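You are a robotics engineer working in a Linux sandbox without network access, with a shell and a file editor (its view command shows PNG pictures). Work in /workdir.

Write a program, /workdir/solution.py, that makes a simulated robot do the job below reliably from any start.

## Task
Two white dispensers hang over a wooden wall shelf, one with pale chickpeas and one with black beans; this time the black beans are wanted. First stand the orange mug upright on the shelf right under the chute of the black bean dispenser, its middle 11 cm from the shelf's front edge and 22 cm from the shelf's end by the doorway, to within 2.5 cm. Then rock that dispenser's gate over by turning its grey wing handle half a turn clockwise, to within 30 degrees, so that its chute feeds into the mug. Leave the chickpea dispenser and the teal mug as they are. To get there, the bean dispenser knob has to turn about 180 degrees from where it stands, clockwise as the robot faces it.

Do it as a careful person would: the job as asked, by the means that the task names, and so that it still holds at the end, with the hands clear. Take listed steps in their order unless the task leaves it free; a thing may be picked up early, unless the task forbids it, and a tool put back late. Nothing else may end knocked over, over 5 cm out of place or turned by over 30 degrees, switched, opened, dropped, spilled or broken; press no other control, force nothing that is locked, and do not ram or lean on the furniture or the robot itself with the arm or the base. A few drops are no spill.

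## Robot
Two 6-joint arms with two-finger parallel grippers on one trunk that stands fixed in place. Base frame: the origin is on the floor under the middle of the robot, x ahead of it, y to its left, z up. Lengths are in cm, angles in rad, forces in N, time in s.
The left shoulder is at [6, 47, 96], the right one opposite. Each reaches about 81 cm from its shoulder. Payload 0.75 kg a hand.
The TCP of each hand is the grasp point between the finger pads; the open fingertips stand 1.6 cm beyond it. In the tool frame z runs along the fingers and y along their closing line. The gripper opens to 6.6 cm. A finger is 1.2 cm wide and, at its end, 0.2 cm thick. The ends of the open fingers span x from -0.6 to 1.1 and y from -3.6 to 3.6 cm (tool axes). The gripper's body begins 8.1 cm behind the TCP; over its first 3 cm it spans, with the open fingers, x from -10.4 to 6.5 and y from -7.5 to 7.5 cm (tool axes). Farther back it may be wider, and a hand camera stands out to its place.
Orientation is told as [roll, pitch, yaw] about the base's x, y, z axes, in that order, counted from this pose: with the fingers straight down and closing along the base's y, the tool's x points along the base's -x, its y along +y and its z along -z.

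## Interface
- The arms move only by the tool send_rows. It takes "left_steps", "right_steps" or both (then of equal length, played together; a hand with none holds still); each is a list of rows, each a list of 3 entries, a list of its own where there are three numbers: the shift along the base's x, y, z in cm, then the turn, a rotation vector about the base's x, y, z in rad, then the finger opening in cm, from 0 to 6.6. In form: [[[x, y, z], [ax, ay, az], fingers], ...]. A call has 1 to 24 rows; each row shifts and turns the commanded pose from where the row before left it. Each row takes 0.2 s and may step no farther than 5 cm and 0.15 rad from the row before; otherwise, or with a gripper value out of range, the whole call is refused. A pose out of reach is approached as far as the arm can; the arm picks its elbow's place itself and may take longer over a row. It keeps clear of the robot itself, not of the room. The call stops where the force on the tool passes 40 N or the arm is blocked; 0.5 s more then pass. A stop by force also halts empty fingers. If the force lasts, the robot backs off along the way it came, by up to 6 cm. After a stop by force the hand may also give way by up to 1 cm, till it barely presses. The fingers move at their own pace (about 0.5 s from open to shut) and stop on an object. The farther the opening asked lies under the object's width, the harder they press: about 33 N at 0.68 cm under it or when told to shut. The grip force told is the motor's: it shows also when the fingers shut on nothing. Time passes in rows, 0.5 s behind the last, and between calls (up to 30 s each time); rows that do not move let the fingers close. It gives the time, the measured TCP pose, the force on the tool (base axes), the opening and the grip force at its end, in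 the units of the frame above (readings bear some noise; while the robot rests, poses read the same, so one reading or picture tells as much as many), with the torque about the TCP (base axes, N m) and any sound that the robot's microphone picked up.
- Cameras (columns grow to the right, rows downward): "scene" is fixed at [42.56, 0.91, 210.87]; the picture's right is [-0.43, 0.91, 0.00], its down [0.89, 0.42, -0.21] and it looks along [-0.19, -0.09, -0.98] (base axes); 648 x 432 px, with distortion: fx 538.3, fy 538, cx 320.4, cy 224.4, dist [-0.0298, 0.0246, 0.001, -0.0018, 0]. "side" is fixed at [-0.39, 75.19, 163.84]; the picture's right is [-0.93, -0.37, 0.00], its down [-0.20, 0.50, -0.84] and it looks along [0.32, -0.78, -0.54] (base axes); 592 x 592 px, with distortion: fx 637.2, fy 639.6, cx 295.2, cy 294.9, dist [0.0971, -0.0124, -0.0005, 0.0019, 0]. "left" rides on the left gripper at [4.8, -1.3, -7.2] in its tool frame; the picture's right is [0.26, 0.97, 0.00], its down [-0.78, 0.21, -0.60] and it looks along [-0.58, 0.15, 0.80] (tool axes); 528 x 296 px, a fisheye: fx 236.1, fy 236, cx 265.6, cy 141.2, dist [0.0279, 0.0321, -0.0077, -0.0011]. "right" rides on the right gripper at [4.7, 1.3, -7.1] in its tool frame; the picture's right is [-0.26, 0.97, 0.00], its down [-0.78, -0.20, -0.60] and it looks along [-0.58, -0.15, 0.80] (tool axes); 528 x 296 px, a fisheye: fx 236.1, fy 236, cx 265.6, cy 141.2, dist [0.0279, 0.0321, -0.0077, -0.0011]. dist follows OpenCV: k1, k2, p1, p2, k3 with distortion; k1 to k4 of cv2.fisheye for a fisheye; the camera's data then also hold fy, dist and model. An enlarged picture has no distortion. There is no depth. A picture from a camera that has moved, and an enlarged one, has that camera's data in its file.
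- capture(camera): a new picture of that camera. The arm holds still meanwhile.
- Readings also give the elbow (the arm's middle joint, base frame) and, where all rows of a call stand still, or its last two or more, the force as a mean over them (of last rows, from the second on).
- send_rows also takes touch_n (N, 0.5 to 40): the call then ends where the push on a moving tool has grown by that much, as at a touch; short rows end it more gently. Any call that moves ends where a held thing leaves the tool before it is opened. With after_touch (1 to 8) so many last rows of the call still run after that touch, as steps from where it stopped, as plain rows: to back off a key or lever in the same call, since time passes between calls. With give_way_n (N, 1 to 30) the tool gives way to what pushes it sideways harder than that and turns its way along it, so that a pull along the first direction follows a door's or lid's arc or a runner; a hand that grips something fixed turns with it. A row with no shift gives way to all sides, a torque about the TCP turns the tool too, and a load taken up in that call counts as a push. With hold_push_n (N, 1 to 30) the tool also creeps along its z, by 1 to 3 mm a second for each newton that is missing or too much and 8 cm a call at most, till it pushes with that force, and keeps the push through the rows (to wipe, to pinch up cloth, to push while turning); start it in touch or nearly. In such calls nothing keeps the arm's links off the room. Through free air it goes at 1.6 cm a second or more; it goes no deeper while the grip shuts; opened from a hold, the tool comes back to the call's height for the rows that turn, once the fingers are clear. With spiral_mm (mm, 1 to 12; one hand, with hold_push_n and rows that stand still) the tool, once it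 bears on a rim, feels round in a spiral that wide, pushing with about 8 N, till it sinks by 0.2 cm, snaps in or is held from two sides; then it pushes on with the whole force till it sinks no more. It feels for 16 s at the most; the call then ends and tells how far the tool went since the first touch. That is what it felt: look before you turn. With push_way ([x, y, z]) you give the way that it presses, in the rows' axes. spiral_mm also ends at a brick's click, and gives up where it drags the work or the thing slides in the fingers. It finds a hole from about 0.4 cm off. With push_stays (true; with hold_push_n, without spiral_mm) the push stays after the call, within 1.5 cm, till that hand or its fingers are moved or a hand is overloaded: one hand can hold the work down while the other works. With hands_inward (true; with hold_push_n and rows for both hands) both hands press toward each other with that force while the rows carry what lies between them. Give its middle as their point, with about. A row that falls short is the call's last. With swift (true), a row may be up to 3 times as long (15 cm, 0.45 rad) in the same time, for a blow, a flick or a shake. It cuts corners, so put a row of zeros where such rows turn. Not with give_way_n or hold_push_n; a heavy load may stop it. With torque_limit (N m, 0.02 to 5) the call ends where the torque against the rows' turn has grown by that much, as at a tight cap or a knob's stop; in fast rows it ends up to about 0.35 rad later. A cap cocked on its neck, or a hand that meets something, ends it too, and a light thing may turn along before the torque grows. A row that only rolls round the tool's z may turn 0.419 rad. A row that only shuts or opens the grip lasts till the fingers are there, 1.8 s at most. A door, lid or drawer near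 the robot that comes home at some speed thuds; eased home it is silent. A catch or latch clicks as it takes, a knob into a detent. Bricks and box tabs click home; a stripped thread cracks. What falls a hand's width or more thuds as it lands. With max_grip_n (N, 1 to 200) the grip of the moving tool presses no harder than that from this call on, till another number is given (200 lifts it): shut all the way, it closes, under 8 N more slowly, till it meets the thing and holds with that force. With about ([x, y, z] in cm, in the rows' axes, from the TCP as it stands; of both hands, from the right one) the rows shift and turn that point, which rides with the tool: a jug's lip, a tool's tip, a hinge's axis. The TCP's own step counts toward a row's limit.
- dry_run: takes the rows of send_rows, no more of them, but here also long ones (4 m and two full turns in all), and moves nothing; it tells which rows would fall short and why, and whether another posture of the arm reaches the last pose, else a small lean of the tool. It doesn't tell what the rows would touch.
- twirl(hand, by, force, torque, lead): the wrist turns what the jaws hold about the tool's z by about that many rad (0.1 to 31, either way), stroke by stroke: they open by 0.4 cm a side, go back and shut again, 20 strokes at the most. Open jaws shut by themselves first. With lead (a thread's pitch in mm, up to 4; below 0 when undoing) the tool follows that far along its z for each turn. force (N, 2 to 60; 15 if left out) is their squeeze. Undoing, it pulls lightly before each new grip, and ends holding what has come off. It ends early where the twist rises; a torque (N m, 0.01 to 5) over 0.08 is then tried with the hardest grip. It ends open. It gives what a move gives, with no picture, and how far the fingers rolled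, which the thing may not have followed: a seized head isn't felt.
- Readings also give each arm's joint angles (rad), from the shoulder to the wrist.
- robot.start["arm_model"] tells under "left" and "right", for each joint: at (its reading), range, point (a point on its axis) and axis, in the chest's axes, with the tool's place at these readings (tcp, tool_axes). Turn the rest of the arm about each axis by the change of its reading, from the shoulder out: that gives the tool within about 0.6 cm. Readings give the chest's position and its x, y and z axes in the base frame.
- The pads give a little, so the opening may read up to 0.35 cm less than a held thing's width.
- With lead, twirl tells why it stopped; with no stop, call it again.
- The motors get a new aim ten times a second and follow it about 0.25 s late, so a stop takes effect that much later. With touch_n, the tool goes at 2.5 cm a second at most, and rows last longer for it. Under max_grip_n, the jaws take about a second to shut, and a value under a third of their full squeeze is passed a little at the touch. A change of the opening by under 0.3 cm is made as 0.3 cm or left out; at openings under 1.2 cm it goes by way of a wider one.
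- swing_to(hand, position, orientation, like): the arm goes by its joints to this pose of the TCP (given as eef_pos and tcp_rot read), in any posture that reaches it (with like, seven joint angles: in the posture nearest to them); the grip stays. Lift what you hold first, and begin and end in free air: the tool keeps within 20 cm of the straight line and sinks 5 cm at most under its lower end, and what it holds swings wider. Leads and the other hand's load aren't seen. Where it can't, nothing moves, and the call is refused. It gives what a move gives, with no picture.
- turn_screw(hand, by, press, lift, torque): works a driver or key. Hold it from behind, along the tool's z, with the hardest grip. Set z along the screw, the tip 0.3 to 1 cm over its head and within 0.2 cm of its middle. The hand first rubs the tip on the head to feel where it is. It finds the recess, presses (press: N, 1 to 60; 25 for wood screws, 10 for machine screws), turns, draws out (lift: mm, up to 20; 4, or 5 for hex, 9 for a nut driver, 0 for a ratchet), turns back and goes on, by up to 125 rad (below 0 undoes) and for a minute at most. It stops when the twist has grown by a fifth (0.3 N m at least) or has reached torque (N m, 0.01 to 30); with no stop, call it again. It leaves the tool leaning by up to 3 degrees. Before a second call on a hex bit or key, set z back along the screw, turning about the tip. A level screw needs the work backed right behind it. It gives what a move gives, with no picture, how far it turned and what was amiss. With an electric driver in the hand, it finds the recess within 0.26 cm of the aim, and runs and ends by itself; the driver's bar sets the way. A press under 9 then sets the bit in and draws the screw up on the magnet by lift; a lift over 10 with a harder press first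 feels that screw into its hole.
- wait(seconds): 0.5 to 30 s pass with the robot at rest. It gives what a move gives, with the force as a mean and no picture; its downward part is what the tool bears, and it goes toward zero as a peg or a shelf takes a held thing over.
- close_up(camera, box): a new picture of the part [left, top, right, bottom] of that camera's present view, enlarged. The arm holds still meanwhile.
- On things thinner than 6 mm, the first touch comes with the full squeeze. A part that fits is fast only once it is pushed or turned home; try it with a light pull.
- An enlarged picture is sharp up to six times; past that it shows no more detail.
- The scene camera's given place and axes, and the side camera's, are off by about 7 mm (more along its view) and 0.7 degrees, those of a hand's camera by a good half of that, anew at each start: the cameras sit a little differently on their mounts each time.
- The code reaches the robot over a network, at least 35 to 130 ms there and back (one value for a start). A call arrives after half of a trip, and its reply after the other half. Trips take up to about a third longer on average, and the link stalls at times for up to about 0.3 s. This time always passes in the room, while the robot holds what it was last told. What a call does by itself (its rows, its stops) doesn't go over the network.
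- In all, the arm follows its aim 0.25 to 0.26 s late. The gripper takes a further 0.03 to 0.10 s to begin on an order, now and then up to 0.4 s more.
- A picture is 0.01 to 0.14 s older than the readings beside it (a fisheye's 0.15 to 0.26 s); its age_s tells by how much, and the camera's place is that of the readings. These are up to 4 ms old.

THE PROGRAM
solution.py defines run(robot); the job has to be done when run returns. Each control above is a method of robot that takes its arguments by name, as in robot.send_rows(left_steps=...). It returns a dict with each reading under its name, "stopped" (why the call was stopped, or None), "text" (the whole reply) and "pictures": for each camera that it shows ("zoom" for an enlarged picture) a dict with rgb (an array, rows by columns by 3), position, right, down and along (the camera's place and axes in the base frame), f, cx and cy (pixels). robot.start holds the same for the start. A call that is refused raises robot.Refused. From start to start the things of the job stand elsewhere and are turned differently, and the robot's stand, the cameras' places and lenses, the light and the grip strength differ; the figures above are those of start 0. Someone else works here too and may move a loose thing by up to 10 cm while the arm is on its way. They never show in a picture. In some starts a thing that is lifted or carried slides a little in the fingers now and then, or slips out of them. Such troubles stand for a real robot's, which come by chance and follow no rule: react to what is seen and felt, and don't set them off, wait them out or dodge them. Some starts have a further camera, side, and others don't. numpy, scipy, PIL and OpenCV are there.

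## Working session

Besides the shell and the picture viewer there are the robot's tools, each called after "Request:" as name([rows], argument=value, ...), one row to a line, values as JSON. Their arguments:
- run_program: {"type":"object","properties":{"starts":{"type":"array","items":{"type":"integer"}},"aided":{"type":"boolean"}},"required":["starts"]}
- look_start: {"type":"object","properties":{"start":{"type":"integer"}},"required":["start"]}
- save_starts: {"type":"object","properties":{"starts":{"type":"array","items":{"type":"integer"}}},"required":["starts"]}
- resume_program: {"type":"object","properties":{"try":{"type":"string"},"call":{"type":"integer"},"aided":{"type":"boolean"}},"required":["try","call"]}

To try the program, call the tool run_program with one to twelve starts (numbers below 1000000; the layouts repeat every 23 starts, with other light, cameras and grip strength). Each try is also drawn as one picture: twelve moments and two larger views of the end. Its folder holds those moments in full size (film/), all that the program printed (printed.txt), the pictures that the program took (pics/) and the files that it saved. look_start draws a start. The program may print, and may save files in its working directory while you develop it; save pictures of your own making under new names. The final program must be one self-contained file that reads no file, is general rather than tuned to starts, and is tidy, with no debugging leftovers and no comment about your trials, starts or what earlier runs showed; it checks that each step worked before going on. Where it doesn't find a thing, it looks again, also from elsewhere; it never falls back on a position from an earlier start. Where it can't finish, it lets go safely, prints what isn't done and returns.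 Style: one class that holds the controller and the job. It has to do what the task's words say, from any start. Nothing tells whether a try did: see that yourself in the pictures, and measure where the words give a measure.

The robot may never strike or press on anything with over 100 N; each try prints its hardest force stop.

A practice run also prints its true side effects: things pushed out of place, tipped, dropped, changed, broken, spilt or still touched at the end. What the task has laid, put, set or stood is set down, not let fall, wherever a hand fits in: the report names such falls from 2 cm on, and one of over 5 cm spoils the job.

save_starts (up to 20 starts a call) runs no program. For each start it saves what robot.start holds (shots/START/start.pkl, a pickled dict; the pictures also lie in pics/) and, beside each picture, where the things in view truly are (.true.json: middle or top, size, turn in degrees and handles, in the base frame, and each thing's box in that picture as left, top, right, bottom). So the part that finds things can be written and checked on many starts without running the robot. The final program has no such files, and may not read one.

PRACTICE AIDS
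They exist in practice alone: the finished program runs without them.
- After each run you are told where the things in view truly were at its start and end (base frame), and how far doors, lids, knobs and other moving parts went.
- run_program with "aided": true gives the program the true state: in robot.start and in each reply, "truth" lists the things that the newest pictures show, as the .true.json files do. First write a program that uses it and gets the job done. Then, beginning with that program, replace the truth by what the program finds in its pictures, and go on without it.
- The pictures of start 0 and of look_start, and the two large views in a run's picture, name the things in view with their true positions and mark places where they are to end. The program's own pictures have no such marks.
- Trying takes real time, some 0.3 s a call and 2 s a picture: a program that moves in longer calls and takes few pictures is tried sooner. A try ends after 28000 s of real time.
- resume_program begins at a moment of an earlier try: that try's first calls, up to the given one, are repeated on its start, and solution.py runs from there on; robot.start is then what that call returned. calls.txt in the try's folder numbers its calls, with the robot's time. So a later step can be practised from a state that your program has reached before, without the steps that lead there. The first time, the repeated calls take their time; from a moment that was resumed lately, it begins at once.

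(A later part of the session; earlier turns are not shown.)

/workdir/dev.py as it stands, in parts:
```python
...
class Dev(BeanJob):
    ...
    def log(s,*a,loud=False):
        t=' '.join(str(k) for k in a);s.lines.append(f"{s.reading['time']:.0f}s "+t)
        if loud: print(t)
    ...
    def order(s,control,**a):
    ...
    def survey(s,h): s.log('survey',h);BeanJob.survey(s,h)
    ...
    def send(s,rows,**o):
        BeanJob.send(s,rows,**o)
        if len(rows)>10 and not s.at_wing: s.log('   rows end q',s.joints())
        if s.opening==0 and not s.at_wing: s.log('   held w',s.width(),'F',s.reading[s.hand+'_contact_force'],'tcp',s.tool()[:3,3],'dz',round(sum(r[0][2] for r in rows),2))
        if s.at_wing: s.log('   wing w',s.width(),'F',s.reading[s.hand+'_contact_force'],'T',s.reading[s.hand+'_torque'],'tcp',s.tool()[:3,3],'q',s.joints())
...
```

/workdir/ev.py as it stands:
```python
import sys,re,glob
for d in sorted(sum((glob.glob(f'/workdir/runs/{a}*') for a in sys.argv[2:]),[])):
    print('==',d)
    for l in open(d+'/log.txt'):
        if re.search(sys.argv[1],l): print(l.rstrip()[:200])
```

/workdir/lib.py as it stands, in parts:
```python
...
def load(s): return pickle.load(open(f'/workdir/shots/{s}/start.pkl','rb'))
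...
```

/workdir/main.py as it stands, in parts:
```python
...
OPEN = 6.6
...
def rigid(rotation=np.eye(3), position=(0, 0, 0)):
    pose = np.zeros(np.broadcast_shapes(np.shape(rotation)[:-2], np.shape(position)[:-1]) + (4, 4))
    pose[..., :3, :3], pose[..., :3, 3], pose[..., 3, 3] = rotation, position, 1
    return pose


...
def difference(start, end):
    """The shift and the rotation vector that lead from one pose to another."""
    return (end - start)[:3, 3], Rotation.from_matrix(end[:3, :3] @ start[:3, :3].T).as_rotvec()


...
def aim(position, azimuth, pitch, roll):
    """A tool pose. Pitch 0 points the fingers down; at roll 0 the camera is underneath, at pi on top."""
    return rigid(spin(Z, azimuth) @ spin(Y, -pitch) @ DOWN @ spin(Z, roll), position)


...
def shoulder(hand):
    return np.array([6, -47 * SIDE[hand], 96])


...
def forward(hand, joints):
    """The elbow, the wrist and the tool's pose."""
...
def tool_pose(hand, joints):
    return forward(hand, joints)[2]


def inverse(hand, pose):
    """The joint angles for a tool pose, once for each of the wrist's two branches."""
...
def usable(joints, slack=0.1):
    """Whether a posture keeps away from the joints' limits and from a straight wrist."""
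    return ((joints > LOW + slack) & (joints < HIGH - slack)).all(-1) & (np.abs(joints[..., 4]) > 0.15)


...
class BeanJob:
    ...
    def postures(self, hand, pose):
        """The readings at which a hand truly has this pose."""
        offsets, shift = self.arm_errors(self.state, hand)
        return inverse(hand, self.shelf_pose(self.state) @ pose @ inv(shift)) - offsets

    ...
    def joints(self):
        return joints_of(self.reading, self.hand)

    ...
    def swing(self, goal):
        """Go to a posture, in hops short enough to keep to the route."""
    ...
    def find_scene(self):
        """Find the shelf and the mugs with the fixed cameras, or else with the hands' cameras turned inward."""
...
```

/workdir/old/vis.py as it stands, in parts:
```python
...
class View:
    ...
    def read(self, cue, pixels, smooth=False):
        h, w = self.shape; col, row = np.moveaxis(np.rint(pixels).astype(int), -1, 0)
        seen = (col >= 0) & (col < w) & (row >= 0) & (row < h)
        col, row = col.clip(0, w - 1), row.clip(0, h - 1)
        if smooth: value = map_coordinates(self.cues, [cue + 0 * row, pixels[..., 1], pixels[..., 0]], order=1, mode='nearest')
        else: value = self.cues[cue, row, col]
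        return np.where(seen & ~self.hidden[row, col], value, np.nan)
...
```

```bash
cd /workdir && python ev.py 'held|took|released|wing' 016_start7 016_start11 016_start18 | cut -c1-150
```

```text
== /workdir/runs/016_start11
27s   released w 6.6 room 9.0 F 27
58s took [-4.4  -2.48 91.8 ] 2.3 L0 h-60/70f -28>2@-6,4 w 0.84 room 3.9 F 31
58s    held w 0.84 F [-18.3, 11.3, -3.8] tcp [-4.84  5.05  5.05] dz 1.46
59s    held w 0.84 F [6.4, -3.1, -3.1] tcp [-4.85  5.05  5.03] dz 1.24
60s    held w 0.84 F [-11.0, 5.9, -6.1] tcp [-4.65  5.14  6.48] dz 1.26
61s    held w 0.84 F [31.2, -18.8, -0.9] tcp [-5.18  5.36  5.35] dz -0.14
62s    held w 0.84 F [26.6, -18.2, -0.8] tcp [-5.63  5.13  6.43] dz 0.99
62s    held w 0.84 F [25.4, -16.1, -3.7] tcp [-6.23  4.78  6.33] dz -0.11
64s    held w 0.84 F [23.3, -15.3, -2.7] tcp [-7.06  6.75  6.61] dz -0.0
64s    held w 0.84 F [22.3, -13.2, -4.3] tcp [-8.1   9.1   6.29] dz -0.26
65s    held w 0.84 F [20.3, -12.1, -5.2] tcp [-9.01 11.01  6.49] dz 0.02
66s    held w 0.84 F [20.3, -11.5, -5.3] tcp [-9.47 11.08  6.2 ] dz -0.18
67s    held w 0.84 F [18.9, -10.5, -6.5] tcp [-9.77 10.48  6.47] dz 0.1
68s    held w 0.84 F [16.8, -8.3, -8.2] tcp [-10.18  10.46   6.25] dz -0.19
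69s    held w 0.84 F [16.9, -7.9, -7.0] tcp [-10.3   10.51   5.97] dz -0.63
69s    held w 0.84 F [14.2, -7.9, -7.6] tcp [-10.43  10.4    5.51] dz -0.62
70s    held w 0.84 F [10.5, -6.5, -4.6] tcp [-10.48  10.39   5.34] dz -0.62
71s    held w 0.84 F [8.1, -5.4, -3.7] tcp [-10.55  10.42   5.13] dz -0.48
72s    held w 0.84 F [6.4, -6.2, -2.0] tcp [-10.6   10.46   5.18] dz -0.29
73s    held w 0.84 F [3.0, -1.8, -0.4] tcp [-10.6   10.48   5.18] dz -0.34
77s   released w 0.84 room 2.8 F 36
99s took [ -6.3    4.16 121.95] 1.1 L0 h-15/70f -43>-28@1,-1 w 0.84 room 3.5 F 32
99s    held w 0.84 F [-25.1, 11.3, -4.0] tcp [-10.17  10.7    5.41] dz 1.35
100s    held w 0.84 F [19.0, -8.2, 1.4] tcp [-10.27  10.66   5.61] dz 0.81
101s    held w 0.84 F [-16.9, 7.8, -4.5] tcp [-10.32  10.55   6.15] dz 0.62
102s    held w 0.84 F [25.1, -10.3, -1.0] tcp [-9.67  9.72  5.23] dz 0.08
103s    held w 0.84 F [23.2, -10.9, -2.6] tcp [-8.88  9.35  5.52] dz 0.99
104s    held w 0.84 F [26.0, -12.0, -2.2] tcp [-8.5   8.75  6.36] dz 0.71
104s    held w 0.84 F [29.6, -14.2, -1.8] tcp [-7.89  7.65  6.13] dz -0.14
105s    held w 0.84 F [-3.9, 3.0, -7.9] tcp [-7.3   7.25  6.33] dz 0.08
106s    held w 0.84 F [3.4, 0.1, -0.1] tcp [-6.53  6.39  7.67] dz -0.12
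107s    held w 0.84 F [10.4, -4.8, 4.9] tcp [-5.93  6.    7.53] dz -1.43
108s    held w 0.84 F [-25.5, 18.0, -1.1] tcp [-5.3   5.05  6.19] dz -1.32
109s    held w 0.84 F [-0.3, 1.1, 3.6] tcp [-4.58  4.44  6.49] dz 0.03
110s    held w 0.84 F [-27.4, 16.8, -2.5] tcp [-4.44  4.55  5.88] dz -0.28
110s    held w 0.84 F [-19.3, 11.5, -0.8] tcp [-4.51  4.44  5.89] dz 0.34
111s    held w 0.84 F [11.2, -6.2, 3.9] tcp [-4.57  4.32  5.3 ] dz -0.68
112s    held w 0.84 F [8.8, -4.9, 3.8] tcp [-4.57  4.34  5.01] dz -0.56
113s    held w 0.84 F [14.4, -8.5, 5.5] tcp [-4.49  4.35  4.88] dz -0.28
114s    held w 0.84 F [10.3, -5.7, 4.7] tcp [-4.49  4.35  4.88] dz -0.16
114s    held w 0.84 F [11.7, -6.5, 6.4] tcp [-4.49  4.35  4.77] dz -0.16
119s   released w 0.84 room 1.2 F 33
136s wing left [  0.77  -1.13 134.46] w 1.08 [-7.43  0.16 20.58]
138s    wing w 1.12 F [-8.6, 13.8, -0.3] T [-0.6, -0.32, 0.03] tcp [-7.36  0.12 20.6 ] q [0.77 0.58 1.06 2.14 0.24 0.46]
140s    wing w 1.12 F [-17.6, 15.5, 0.3] T [-0.42, -0.13, 0.85] tcp [-7.33  0.05 20.51] q [0.77 0.58 1.   1.38 0.22 0.71]
142s    wing w 1.12 F [-21.7, 16.0, -0.6] T [-0.71, -0.38, 0.55] tcp [-7.37 -0.04 20.46] q [0.78 0.58 0.95 0.69 0.24 0.88]
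143s    wing w 1.12 F [-23.0, 25.7, -8.0] T [-0.81, -0.45, -0.25] tcp [-7.38  0.03 20.51] q [0.81 0.58 0.91 0.13 0.28 0.9 ]
145s    wing w 1.12 F [-15.5, 26.7, -7.0] T [-0.78, -0.45, -0.46] tcp [-7.36  0.05 20.37] q [ 0.84  0.58  0.9  -0.27  0.31  0.79]
147s    wing w 1.08 F [-3.6, 9.5, -0.3] T [-0.48, -0.12, -0.68] tcp [-7.33  0.05 20.3 ] q [ 0.87  0.59  0.91 -0.67  0.32  0.66]
== /workdir/runs/016_start18
36s took [ 3.48 17.34 89.32] 2.4 L0 rim-90/45f -14>1@-6,20 w 0.52 room 3.0 F 33
37s    held w 0.52 F [-16.4, 25.5, -9.7] tcp [ 2.57 13.14  9.72] dz 1.59
38s    held w 0.52 F [18.1, -26.6, 8.4] tcp [ 0.93 13.3   8.14] dz 0.02
39s    held w 0.52 F [16.9, -28.7, 6.5] tcp [-1.75 13.45  9.05] dz 1.6
40s    held w 0.52 F [16.1, -28.2, 6.7] tcp [-3.42 13.99  9.79] dz 0.69
41s    held w 0.52 F [15.2, -26.6, 5.0] tcp [-3.95 14.17  9.77] dz -0.08
42s    held w 0.52 F [13.6, -26.8, 4.5] tcp [-4.37 14.56  9.79] dz -0.07
43s    held w 0.52 F [7.7, -14.0, -1.4] tcp [-4.69 14.95  9.58] dz -0.08
44s    held w 0.52 F [13.3, -25.2, 3.9] tcp [-5.11 15.06  9.75] dz 0.13
44s    held w 0.5 F [13.8, -26.3, 5.3] tcp [-5.64 15.38  9.85] dz -0.05
45s    held w 0.5 F [2.3, -3.0, -5.2] tcp [-6.11 15.88  9.78] dz -0.15
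46s    held w 0.5 F [13.1, -26.2, 5.0] tcp [-6.18 15.93  9.19] dz -0.7
47s    held w 0.5 F [12.8, -24.9, 5.9] tcp [-6.13 15.89  8.57] dz -0.7
48s    held w 0.5 F [12.2, -26.0, 4.9] tcp [-6.14 15.92  8.38] dz -0.37
48s    held w 0.5 F [10.9, -25.5, 7.3] tcp [-6.15 15.97  8.28] dz -0.18
53s   released w 0.5 room 2.9 F 34
80s took [ -5.79  19.76 103.09] 1.2 L0 h-45/70f -33>-18@1,-1 w 0.86 room 3.7 F 13
81s    held w 0.86 F [0.0, -0.6, -9.0] tcp [-7.4  27.16  4.81] dz 1.7
82s    held w 1.0 F [0.6, -1.6, -8.7] tcp [-7.58 27.02  6.09] dz 1.47
83s    held w 0.84 F [-7.1, 12.0, -0.2] tcp [-7.67 25.03  7.9 ] dz 0.28
84s    held w 0.84 F [-4.8, 13.2, -0.2] tcp [-7.37 22.15  6.27] dz -1.56
85s    held w 0.84 F [-5.2, 13.8, -1.1] tcp [-7.15 19.82  6.28] dz 0.07
86s    held w 0.84 F [-5.2, 15.4, -0.4] tcp [-6.51 17.31  6.21] dz -0.01
87s    held w 0.84 F [-6.4, 16.8, 0.1] tcp [-5.78 15.08  6.08] dz 0.06
88s    held w 0.84 F [-5.8, 16.7, -0.8] tcp [-5.09 12.66  6.27] dz 0.21
89s    held w 0.84 F [-6.9, 18.6, -1.2] tcp [-4.28 10.36  6.03] dz 0.01
90s    held w 0.84 F [-7.8, 20.6, -1.0] tcp [-3.53  8.09  6.32] dz 0.25
91s    held w 0.84 F [-9.6, 24.1, -0.9] tcp [-2.73  5.84  6.24] dz -0.03
92s    held w 0.84 F [1.9, -3.5, 4.0] tcp [-2.67  5.8   6.08] dz -0.71
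93s    held w 0.84 F [2.1, -4.7, 5.6] tcp [-2.64  5.76  5.84] dz -0.71
94s    held w 0.84 F [0.5, -5.3, 6.4] tcp [-2.71  5.71  5.48] dz -0.71
94s    held w 0.84 F [0.8, -4.5, 7.4] tcp [-2.7   5.84  5.08] dz -0.71
95s    held w 0.84 F [0.9, -2.6, 9.0] tcp [-2.7   5.85  4.98] dz -0.31
96s    held w 0.84 F [-0.1, -2.8, 8.1] tcp [-2.79  5.77  4.87] dz -0.21
101s   released w 0.84 room 1.1 F 27
134s wing right [  0.38  -0.7  114.65] w 1.0 [-7.44 -0.01 20.57]
136s    wing w 1.0 F [-5.0, -10.5, -0.1] T [-0.23, 0.13, 0.32] tcp [-7.5   0.01 20.46] q [ 1.14  0.05  1.84 -1.8   1.15 -0.67]
138s    wing w 1.0 F [-3.7, -10.3, -1.2] T [-0.22, -0.02, 0.49] tcp [-7.49  0.09 20.34] q [ 1.14  0.06  1.83 -1.79  1.16 -0.15]
140s    wing w 1.0 F [-4.9, -12.7, -0.8] T [-0.27, -0.3, 0.45] tcp [-7.47  0.13 20.3 ] q [ 1.14  0.06  1.82 -1.77  1.16  0.36]
142s    wing w 1.0 F [-6.8, -8.5, -0.4] T [-0.17, -0.46, -0.1] tcp [-7.45  0.28 20.37] q [ 1.14  0.06  1.82 -1.77  1.16  0.88]
143s    wing w 1.0 F [-6.7, -7.8, 0.9] T [-0.18, -0.21, 0.13] tcp [-7.44  0.38 20.39] q [ 1.14  0.06  1.82 -1.76  1.16  1.39]
145s    wing w 1.0 F [-7.3, -1.2, -0.1] T [-0.22, -0.29, -0.21] tcp [-7.46  0.49 20.5 ] q [ 1.14  0.05  1.82 -1.76  1.15  1.91]
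== /workdir/runs/016_start7
34s took [ 0.91 15.13 89.87] 4.2 L0 h-90/55f -0>15@-6,8 w 1.01 room 1.7 F 20
35s    held w 1.01 F [-9.0, 12.5, -5.4] tcp [ 0.71 22.5   5.7 ] dz 1.51
36s    held w 1.01 F [-5.3, 8.0, -5.5] tcp [ 0.72 22.63  5.81] dz 0.75
37s    held w 1.01 F [-1.4, 3.5, -4.8] tcp [ 0.72 22.69  5.95] dz 0.63
38s    held w 1.01 F [-9.4, 14.5, -4.8] tcp [-1.02 21.9   7.98] dz 0.55
39s    held w 1.01 F [-12.4, 20.3, -4.7] tcp [-2.24 20.81  6.61] dz -1.49
40s    held w 1.01 F [-13.1, 22.8, -5.0] tcp [-3.52 19.95  6.41] dz -0.14
40s    held w 1.01 F [-11.6, 23.3, -5.2] tcp [-4.36 19.27  6.6 ] dz 0.04
41s    held w 1.01 F [-12.0, 24.2, -4.6] tcp [-5.17 18.27  6.46] dz -0.16
42s    held w 1.01 F [-11.7, 23.1, -5.5] tcp [-6.04 17.51  6.33] dz -0.02
43s    held w 1.01 F [-11.8, 25.7, -6.0] tcp [-6.7  16.74  6.49] dz 0.11
44s    held w 1.01 F [-1.8, 5.4, 0.4] tcp [-7.45 15.97  6.37] dz -0.05
44s    held w 1.01 F [-11.5, 28.0, -5.9] tcp [-8.3  15.06  6.47] dz 0.07
45s    held w 1.01 F [2.0, -4.6, 5.4] tcp [-8.36 15.02  6.12] dz -0.7
46s    held w 1.01 F [2.6, -5.0, 5.3] tcp [-8.32 15.    5.38] dz -0.7
46s    held w 1.01 F [2.1, -5.3, 5.1] tcp [-8.33 14.99  4.93] dz -0.43
51s   released w 1.01 room 1.7 F 31
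73s took [ -5.64   7.65 104.12] 1.2 L0 h-45/70f -32>-17@1,-1 w 0.86 room 4.0 F 16
74s    held w 0.86 F [-5.7, 6.3, -3.6] tcp [-7.54 15.03  4.9 ] dz 1.45
75s    held w 0.86 F [-1.3, -0.6, -7.1] tcp [-7.43 14.9   5.25] dz 1.37
76s    held w 0.86 F [7.7, -12.8, -6.1] tcp [-7.51 14.81  6.5 ] dz 1.02
76s    held w 0.86 F [-7.5, 9.1, -2.1] tcp [-7.21 14.43  7.61] dz -0.24
77s    held w 0.86 F [-7.8, 13.2, -0.3] tcp [-6.32 13.21  6.8 ] dz -1.34
78s    held w 0.86 F [-8.2, 13.9, 0.8] tcp [-5.59 12.15  6.36] dz -0.54
79s    held w 0.86 F [-7.8, 14.6, 0.5] tcp [-5.09 11.22  6.24] dz -0.02
80s    held w 0.86 F [-8.2, 16.5, 0.2] tcp [-5.26  9.78  6.16] dz 0.1
80s    held w 0.86 F [-8.8, 20.0, -0.5] tcp [-5.    8.69  6.27] dz 0.17
81s    held w 0.86 F [-9.9, 20.7, -2.0] tcp [-4.47  7.59  6.32] dz -0.01
82s    held w 0.86 F [-11.8, 23.3, -2.2] tcp [-3.65  6.64  6.11] dz -0.06
83s    held w 0.86 F [-11.6, 21.8, -1.1] tcp [-2.91  5.84  6.2 ] dz 0.15
84s    held w 0.86 F [2.0, -6.5, 4.8] tcp [-2.79  5.91  5.9 ] dz -0.7
84s    held w 0.86 F [1.1, -3.6, 5.6] tcp [-2.75  5.95  5.48] dz -0.7
85s    held w 0.86 F [0.2, -2.5, 5.5] tcp [-2.74  5.91  4.79] dz -0.7
91s   released w 0.86 room 1.2 F 29
122s wing right [ -0.07  -0.62 108.67] w 1.01 [-7.57  0.01 20.45]
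124s    wing w 1.01 F [-9.3, -12.5, -0.1] T [-0.26, -0.05, 0.34] tcp [-7.56  0.05 20.28] q [ 0.98  0.15  1.71 -1.75  1.08 -0.68]
125s    wing w 1.01 F [-7.6, -9.4, 0.1] T [-0.23, -0.17, 0.12] tcp [-7.53  0.14 20.2 ] q [ 0.98  0.15  1.7  -1.74  1.08 -0.16]
127s    wing w 1.01 F [-8.9, -11.8, -0.7] T [-0.25, -0.6, -0.02] tcp [-7.56  0.4  20.12] q [ 0.99  0.15  1.7  -1.73  1.08  0.35]
129s    wing w 1.01 F [-9.8, -10.6, 0.5] T [-0.28, -0.25, 0.36] tcp [-7.54  0.56 20.18] q [ 0.99  0.15  1.69 -1.72  1.08  0.86]
131s    wing w 1.01 F [-6.4, -0.2, 0.1] T [-0.25, -0.39, -0.28] tcp [-7.51  0.62 20.39] q [ 0.98  0.15  1.69 -1.72  1.08  1.38]
132s    wing w 1.01 F [-8.1, -1.9, 1.4] T [-0.33, -0.27, 0.16] tcp [-7.53  0.7  20.63] q [ 0.98  0.14  1.69 -1.71  1.07  1.9 ]
```

```bash
cd /workdir && cat > e7.py <<'E'
import pickle
def run(robot):
    b=Dev(robot);b.find_scene();log=[];rng=np.random.default_rng(1)
    try:
      for h in ('left','right'):
        try: b.survey(h)
        except RuntimeError as e: print(e);continue
        base=aim(np.array([-16,12 if h=='left' else -4,10.]),-.3 if h=='left' else .3,1.2,np.pi)
        qs=[q for q in b.postures(h,base) if usable(q,.3)]
        if not qs: print('none',h);continue
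        b.swing(qs[0]);cmd=tool_pose(h,qs[0]);c0=cmd.copy();qc=qs[0]
        def note(tag):
            nonlocal qc
            qc=min(inverse(h,cmd),key=lambda q:np.abs(q-qc).sum());log.append((h,tag,qc,b.joints(),b.reading[h+'_contact_force'],b.reading[h+'_torque']))
        note('swing')
        for leg in range(14):
            goal=rigid(cv2.Rodrigues(rng.uniform(-.15,.15,3))[0]@c0[:3,:3],c0[:3,3]+rng.uniform(-3.5,3.5,3))
            sh,tw=difference(cmd,goal)
            for k in range(4):
                b.send([[(sh/4).tolist(),(tw/4).tolist(),OPEN]]);cmd=rigid(cv2.Rodrigues(tw/4)[0]@cmd[:3,:3],cmd[:3,3]+sh/4);note('move')
            if leg%4==0: b.order(robot.wait,seconds=1.0);note('wait')
    finally: pickle.dump(log,open('lag.pkl','wb'))
E
cat main.py dev.py e7.py > solution.py
```

```text
(no output)
```

Request:
run_program(starts=[1,9,15])

```text
start 1: the program ran to its end; ended at 134 s after 144 calls; force stops 0; side effects: none; picture: runs/017_start1/film.png
truly, at the start (base frame, cm): orange beaker middle [48.7, 6.5, 100.3], turned 90.0 degrees; dispenser shelf top [52.4, 4.0, 96.0], turned 90.0 degrees; bean dispenser knob middle [48.2, -10.0, 116.5], turned to 0.0 degrees (shut 0.0, open 360.0); chickpea dispenser knob middle [48.2, 20.0, 116.5], turned to 0.0 degrees (shut 0.0, open 360.0); teal beaker middle [54.6, 22.8, 100.3], turned -70.0 degrees; open bag of peanuts middle [36.0, 80.6, 85.7], turned 0.0 degrees; open bag of peanuts middle [23.0, 80.6, 85.7], turned 0.0 degrees
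truly, at the end (base frame, cm): orange beaker middle [48.7, 6.5, 100.3], turned 90.0 degrees; dispenser shelf top [52.4, 4.0, 96.0], turned 90.0 degrees; bean dispenser knob middle [48.2, -10.0, 116.5], turned to 0.0 degrees (shut 0.0, open 360.0); chickpea dispenser knob middle [48.2, 20.0, 116.5], turned to 0.0 degrees (shut 0.0, open 360.0); teal beaker middle [54.6, 22.8, 100.3], turned -70.0 degrees; top right odds drawer middle [40.7, -14.5, 65.6], slid to 0.0 (shut 0.0, open 18.8); open bag of peanuts middle [36.0, 80.6, 85.7], turned 0.0 degrees; open bag of peanuts middle [23.0, 80.6, 85.7], turned 0.0 degrees
truly, parts that move: bean dispenser knob turns from 0 (shut) to 360 (open) degrees: 0 at the start, 0 to 0 on the way, 0 at the end; chickpea dispenser knob turns from 0 (shut) to 360 (open) degrees: 0 at the start, 0 to 0 on the way, 0 at the end; top right odds drawer slides from 0 (shut) to 188 (open) mm: 0 at the start, 0 to 0 on the way, 0 at the end; top left odds drawer slides from 0 (shut) to 188 (open) mm: 0 at the start, 0 to 0 on the way, 0 at the end

start 9: the program ran to its end; ended at 136 s after 145 calls; force stops 0; side effects: none; picture: runs/017_start9/film.png
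truly, at the start (base frame, cm): orange beaker middle [42.3, 12.3, 100.3], turned 90.0 degrees; dispenser shelf top [47.4, 9.0, 96.0], turned 90.0 degrees; bean dispenser knob middle [43.2, -5.0, 116.5], turned to 0.0 degrees (shut 0.0, open 360.0); chickpea dispenser knob middle [43.2, 25.0, 116.5], turned to 0.0 degrees (shut 0.0, open 360.0); teal beaker middle [49.6, 37.1, 100.3], turned -70.0 degrees
truly, at the end (base frame, cm): orange beaker middle [42.8, 12.4, 100.3], turned 92.0 degrees; dispenser shelf top [47.4, 9.0, 96.0], turned 90.0 degrees; bean dispenser knob middle [43.2, -5.0, 116.5], turned to 0.0 degrees (shut 0.0, open 360.0); chickpea dispenser knob middle [43.2, 25.0, 116.5], turned to 0.0 degrees (shut 0.0, open 360.0); teal beaker middle [49.6, 37.1, 100.3], turned -70.0 degrees; top right odds drawer middle [35.7, -9.5, 65.6], slid to 0.0 (shut 0.0, open 18.8)
truly, parts that move: bean dispenser knob turns from 0 (shut) to 360 (open) degrees: 0 at the start, 0 to 0 on the way, 0 at the end; chickpea dispenser knob turns from 0 (shut) to 360 (open) degrees: 0 at the start, 0 to 0 on the way, 0 at the end; top left odds drawer slides from 0 (shut) to 188 (open) mm: 0 at the start, 0 to 0 on the way, 0 at the end; top right odds drawer slides from 0 (shut) to 188 (open) mm: 0 at the start, 0 to 0 on the way, 0 at the end
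REFUSED it found no way there; nothing moved [ 1.16 -0.43  1.75 -1.05  1.54 -0.93] [ 0.99 -0.98  0.    1.52 -0.85  2.09 -0.44]

start 15: the program ran to its end; ended at 71 s after 75 calls; force stops 0; side effects: none; picture: runs/017_start15/film.png
truly, at the start (base frame, cm): orange beaker middle [63.3, -2.6, 100.3], turned 45.0 degrees; bean dispenser knob middle [55.3, -5.8, 116.5], turned to 0.0 degrees (shut 0.0, open 360.0)
truly, at the end (base frame, cm): orange beaker middle [63.3, -2.6, 100.3], turned 45.0 degrees; dispenser shelf top [68.2, 1.1, 96.0], turned 45.0 degrees; bean dispenser knob middle [55.3, -5.8, 116.5], turned to 0.0 degrees (shut 0.0, open 360.0)
truly, parts that move: bean dispenser knob turns from 0 (shut) to 360 (open) degrees: 0 at the start, 0 to 0 on the way, 0 at the end; chickpea dispenser knob turns from 0 (shut) to 360 (open) degrees: 0 at the start, 0 to 0 on the way, 0 at the end; top right odds drawer slides from 0 (shut) to 188 (open) mm: 0 at the start, 0 to 0 on the way, 0 at the end; top left odds drawer slides from 0 (shut) to 188 (open) mm: 0 at the start, 0 to 0 on the way, 0 at the end
the arm has no free way
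```

```bash
cd /workdir && cat > /tmp/b.py <<'E'
import pickle,numpy as np,cv2
np.set_printoptions(precision=1,suppress=True,linewidth=200)
rows=[]
for s in (1,9,15):
    L=pickle.load(open(f'/workdir/runs/017_start{s}/lag.pkl','rb'))
    for h in ('left','right'):
        l=[e for e in L if e[0]==h]
        if not l: continue
        qc=np.array([e[2] for e in l]);qm=np.array([e[3] for e in l]);e=(qc-qm)*1000
        print(s,h,'q',qm.mean(0),'\n  lag mrad p5',np.percentile(e,5,0),'p95',np.percentile(e,95,0),'swing',e[0])
        ims=[]
        for j in range(6):
            im=np.full((200,350,3),255,np.uint8);m=qc[:,j].mean();sc=90/np.abs(qc[:,j]-m).max()
            for arr,c in(((qc[:,j]-m)*sc,(200,0,0)),((qm[:,j]-m)*sc,(0,160,0)),(e[:,j]*2,(0,0,255))):
                cv2.polylines(im,[np.c_[np.arange(len(l))*5.6,100-arr].astype(np.int32)],False,c,1,cv2.LINE_AA)
            cv2.line(im,(0,100),(350,100),(0,0,0));cv2.rectangle(im,(0,0),(349,199),(0,0,0));ims.append(im)
        rows.append(np.hstack(ims))
cv2.imwrite('/workdir/v/a.png',np.vstack(rows))
E
python /tmp/b.py
```

```text
1 left q [ 1.2  0.3  1.6 -1.3  0.9 -1.4] 
  lag mrad p5 [ -4.2 -47.9 -18.2 -15.4  -7.7  -8.1] p95 [ 5.5 -3.1 11.1  5.5 11.1  9.4] swing [-1.7 -5.   3.2 -5.2 -4.7  3.9]
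1 right q [ 1.1 -0.1  2.1 -1.5  0.7 -1.2] 
  lag mrad p5 [ -6.  -32.6 -20.6 -15.5  -7.4 -12.8] p95 [ 6.5  5.   6.8 10.4 11.8 12.1] swing [  4.7  -0.9 -11.8 -14.9   7.1  11.2]
9 left q [ 1.3  0.1  1.9 -1.4  1.  -1.3] 
  lag mrad p5 [ -4.7 -40.1 -16.1 -12.2  -9.4  -8.5] p95 [ 6.6 -2.4  7.3  6.9 12.5  7.9] swing [ -0.7   1.9 -17.    3.6   0.8   4. ]
9 right q [ 1.3  0.   2.  -1.4  0.9 -1.2] 
  lag mrad p5 [ -4.1 -34.  -24.  -10.7  -6.8  -9. ] p95 [ 8.   3.3  7.2  6.8 12.7  9.4] swing [-2.7 -3.6  6.7 -5.6  6.2  2.8]
15 left q [0.5 0.4 1.4 1.3 0.6 1.7] 
  lag mrad p5 [ -5.  -55.2 -18.   -9.4  -9.  -12. ] p95 [ 6.  -3.4 14.3 17.7  8.3 14.8] swing [ -3.8  -5.8 -11.7   8.5   1.2   4.7]
```

View /workdir/v/a.png

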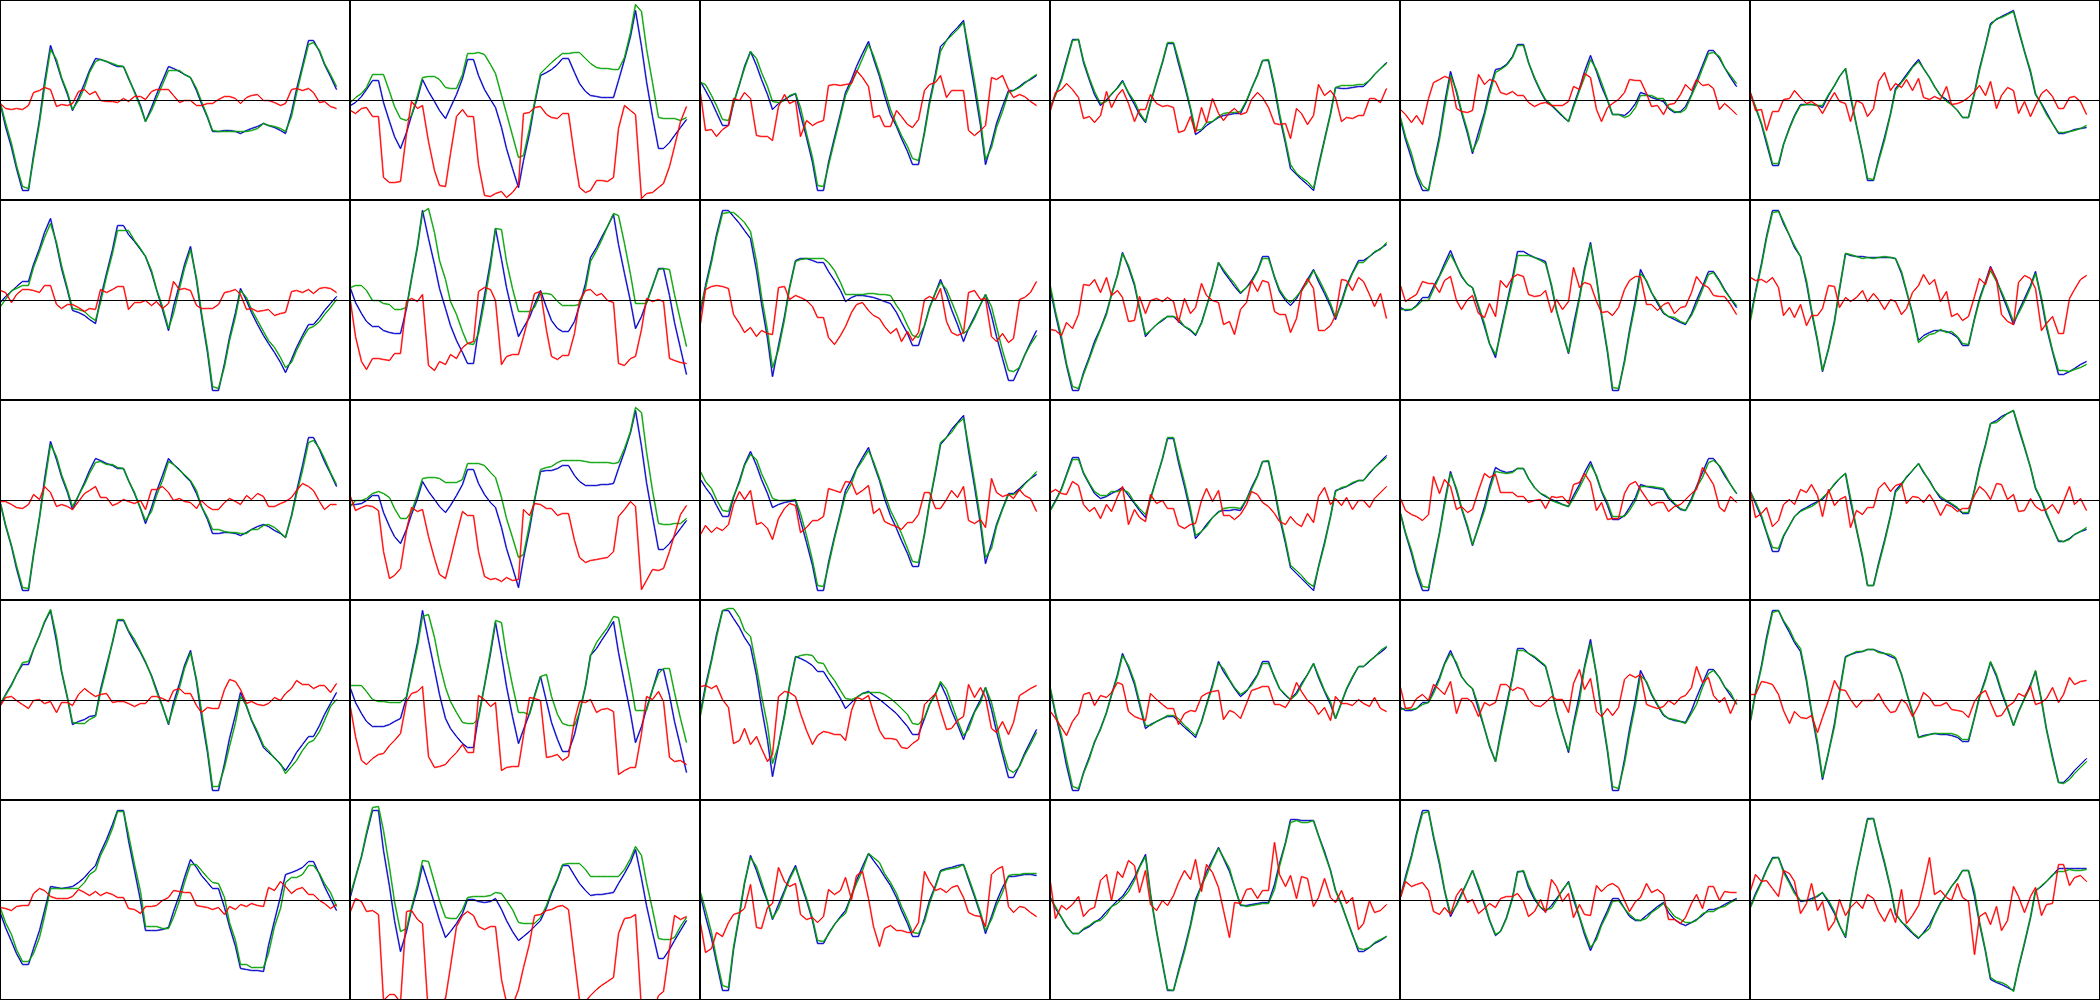

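```bash
cd /workdir && cat > /tmp/c.py <<'E'
import os;os.environ['OMP_NUM_THREADS']='1'
exec(open('/workdir/main.py').read())
import pickle
np.set_printoptions(precision=2,suppress=True,linewidth=200)
def jac(h,q):
    P=tool_pose(h,q);return np.array([np.r_[(lambda d:(d[0]/100,d[1]))(difference(P,tool_pose(h,q+1e-5*e)))]/1e-5 for e in np.eye(6)]).T
A=[]
for s in (1,9,15):
    L=pickle.load(open(f'/workdir/runs/017_start{s}/lag.pkl','rb'))
    for h in ('left','right'):
        l=[e for e in L if e[0]==h]
        if not l: continue
        qc=np.array([e[2] for e in l]);qm=np.array([e[3] for e in l]);e=(qc-qm);tau=np.array([jac(h,x[3]).T@np.r_[x[4],x[5]] for x in l])
        d=np.diff(qm,axis=0);print(s,h)
        for j in range(6):
            up=d[:,j]>.012;dn=d[:,j]<-.012
            print('  j',j+1,'lag+ %.1f±%.1f lag- %.1f±%.1f'%(1e3*e[1:][up,j].mean(),1e3*e[1:][up,j].std(),1e3*e[1:][dn,j].mean(),1e3*e[1:][dn,j].std()),'tau+ %.2f tau- %.2f'%(tau[1:][up,j].mean(),tau[1:][dn,j].mean()),'k %.0f'%np.polyfit(e[:,j],tau[:,j],1)[0])
        for i in range(len(d)):
            el,w,P=forward(h,qm[i+1]);r=lambda p:np.hypot(*(p-shoulder(h))[:2])
            if abs(d[i,1])>.012: A.append((np.sign(d[i,1]),r(w),e[i+1,1],tau[i+1,1],s+(h=='left')*.5))
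A=np.array(A)
for sg in (1,-1):
    a=A[A[:,0]==sg];c=np.polyfit(a[:,1],a[:,2]*1e3,1);print(sg,c,np.std(np.polyval(c,a[:,1])-a[:,2]*1e3),a[:,1].min(),a[:,1].max(),np.polyfit(a[:,1],a[:,3],1))
E
python /tmp/c.py
```

```text
1 left
  j 1 lag+ 4.9±0.8 lag- -2.2±1.9 tau+ 2.33 tau- -0.29 k 451
  j 2 lag+ -5.2±2.0 lag- -44.9±2.7 tau+ -0.36 tau- 2.28 k -74
  j 3 lag+ 6.6±4.1 lag- -13.8±3.9 tau+ -2.86 tau- 3.81 k -292
  j 4 lag+ 0.6±5.1 lag- -10.0±4.5 tau+ 0.53 tau- -0.74 k 74
  j 5 lag+ 8.4±3.1 lag- -4.5±3.3 tau+ -1.28 tau- 0.54 k -163
  j 6 lag+ 4.5±4.5 lag- -2.4±5.0 tau+ 0.02 tau- -0.03 k 1
1 right
  j 1 lag+ 4.9±2.0 lag- -3.7±1.7 tau+ -0.42 tau- 0.28 k -69
  j 2 lag+ 2.1±2.6 lag- -29.1±3.3 tau+ -0.60 tau- 1.92 k -90
  j 3 lag+ 3.9±2.9 lag- -17.2±2.9 tau+ -2.83 tau- 3.40 k -281
  j 4 lag+ 3.8±5.4 lag- -10.0±5.2 tau+ 0.35 tau- -0.16 k 42
  j 5 lag+ 9.1±3.1 lag- -3.5±3.2 tau+ -0.30 tau- -0.31 k 12
  j 6 lag+ 7.9±4.8 lag- -6.5±6.5 tau+ 0.07 tau- -0.06 k 5
9 left
  j 1 lag+ 4.3±2.4 lag- -2.9±1.5 tau+ 1.84 tau- -0.21 k 320
  j 2 lag+ -4.3±2.4 lag- -38.0±2.5 tau+ -0.49 tau- 2.25 k -83
  j 3 lag+ 2.8±4.0 lag- -12.3±3.1 tau+ -2.52 tau- 3.27 k -311
  j 4 lag+ 1.0±4.1 lag- -9.5±3.3 tau+ 0.38 tau- -0.62 k 45
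  j 5 lag+ 8.6±3.8 lag- -4.1±3.4 tau+ -1.33 tau- 0.91 k -168
  j 6 lag+ 2.0±4.2 lag- -4.9±3.7 tau+ -0.01 tau- -0.01 k 0
9 right
  j 1 lag+ 3.2±3.6 lag- -1.8±2.4 tau+ -0.03 tau- -0.41 k 41
  j 2 lag+ 0.5±3.2 lag- -32.0±2.3 tau+ -0.94 tau- 1.96 k -94
  j 3 lag+ 3.2±3.5 lag- -18.1±5.4 tau+ -2.80 tau- 3.54 k -250
  j 4 lag+ 1.6±3.9 lag- -7.0±4.3 tau+ 0.60 tau- -0.20 k 53
  j 5 lag+ 8.7±3.6 lag- -2.9±3.2 tau+ 0.11 tau- -0.26 k 34
  j 6 lag+ 4.7±3.9 lag- -5.2±4.9 tau+ 0.03 tau- -0.04 k 2
15 left
  j 1 lag+ 4.2±2.1 lag- -4.1±1.3 tau+ 0.23 tau- -0.31 k -148
  j 2 lag+ -6.2±3.2 lag- -50.8±3.4 tau+ -0.81 tau- 3.00 k -92
  j 3 lag+ 6.3±6.9 lag- -13.2±5.9 tau+ -2.30 tau- 3.24 k -197
  j 4 lag+ 7.7±9.4 lag- -2.1±6.8 tau+ 0.19 tau- -0.37 k 17
  j 5 lag+ 3.8±3.6 lag- -5.3±3.0 tau+ 0.97 tau- -0.89 k 57
  j 6 lag+ 3.1±6.9 lag- -4.8±9.5 tau+ 0.03 tau- -0.07 k 2
1 [-0.46 15.23] 3.132784057470414 29.023634459670905 52.61408180558087 [ 0.01 -1.02]
-1 [-1.31 10.16] 2.8948189238792073 27.947772857461523 50.9628745837796 [0.06 0.06]
```

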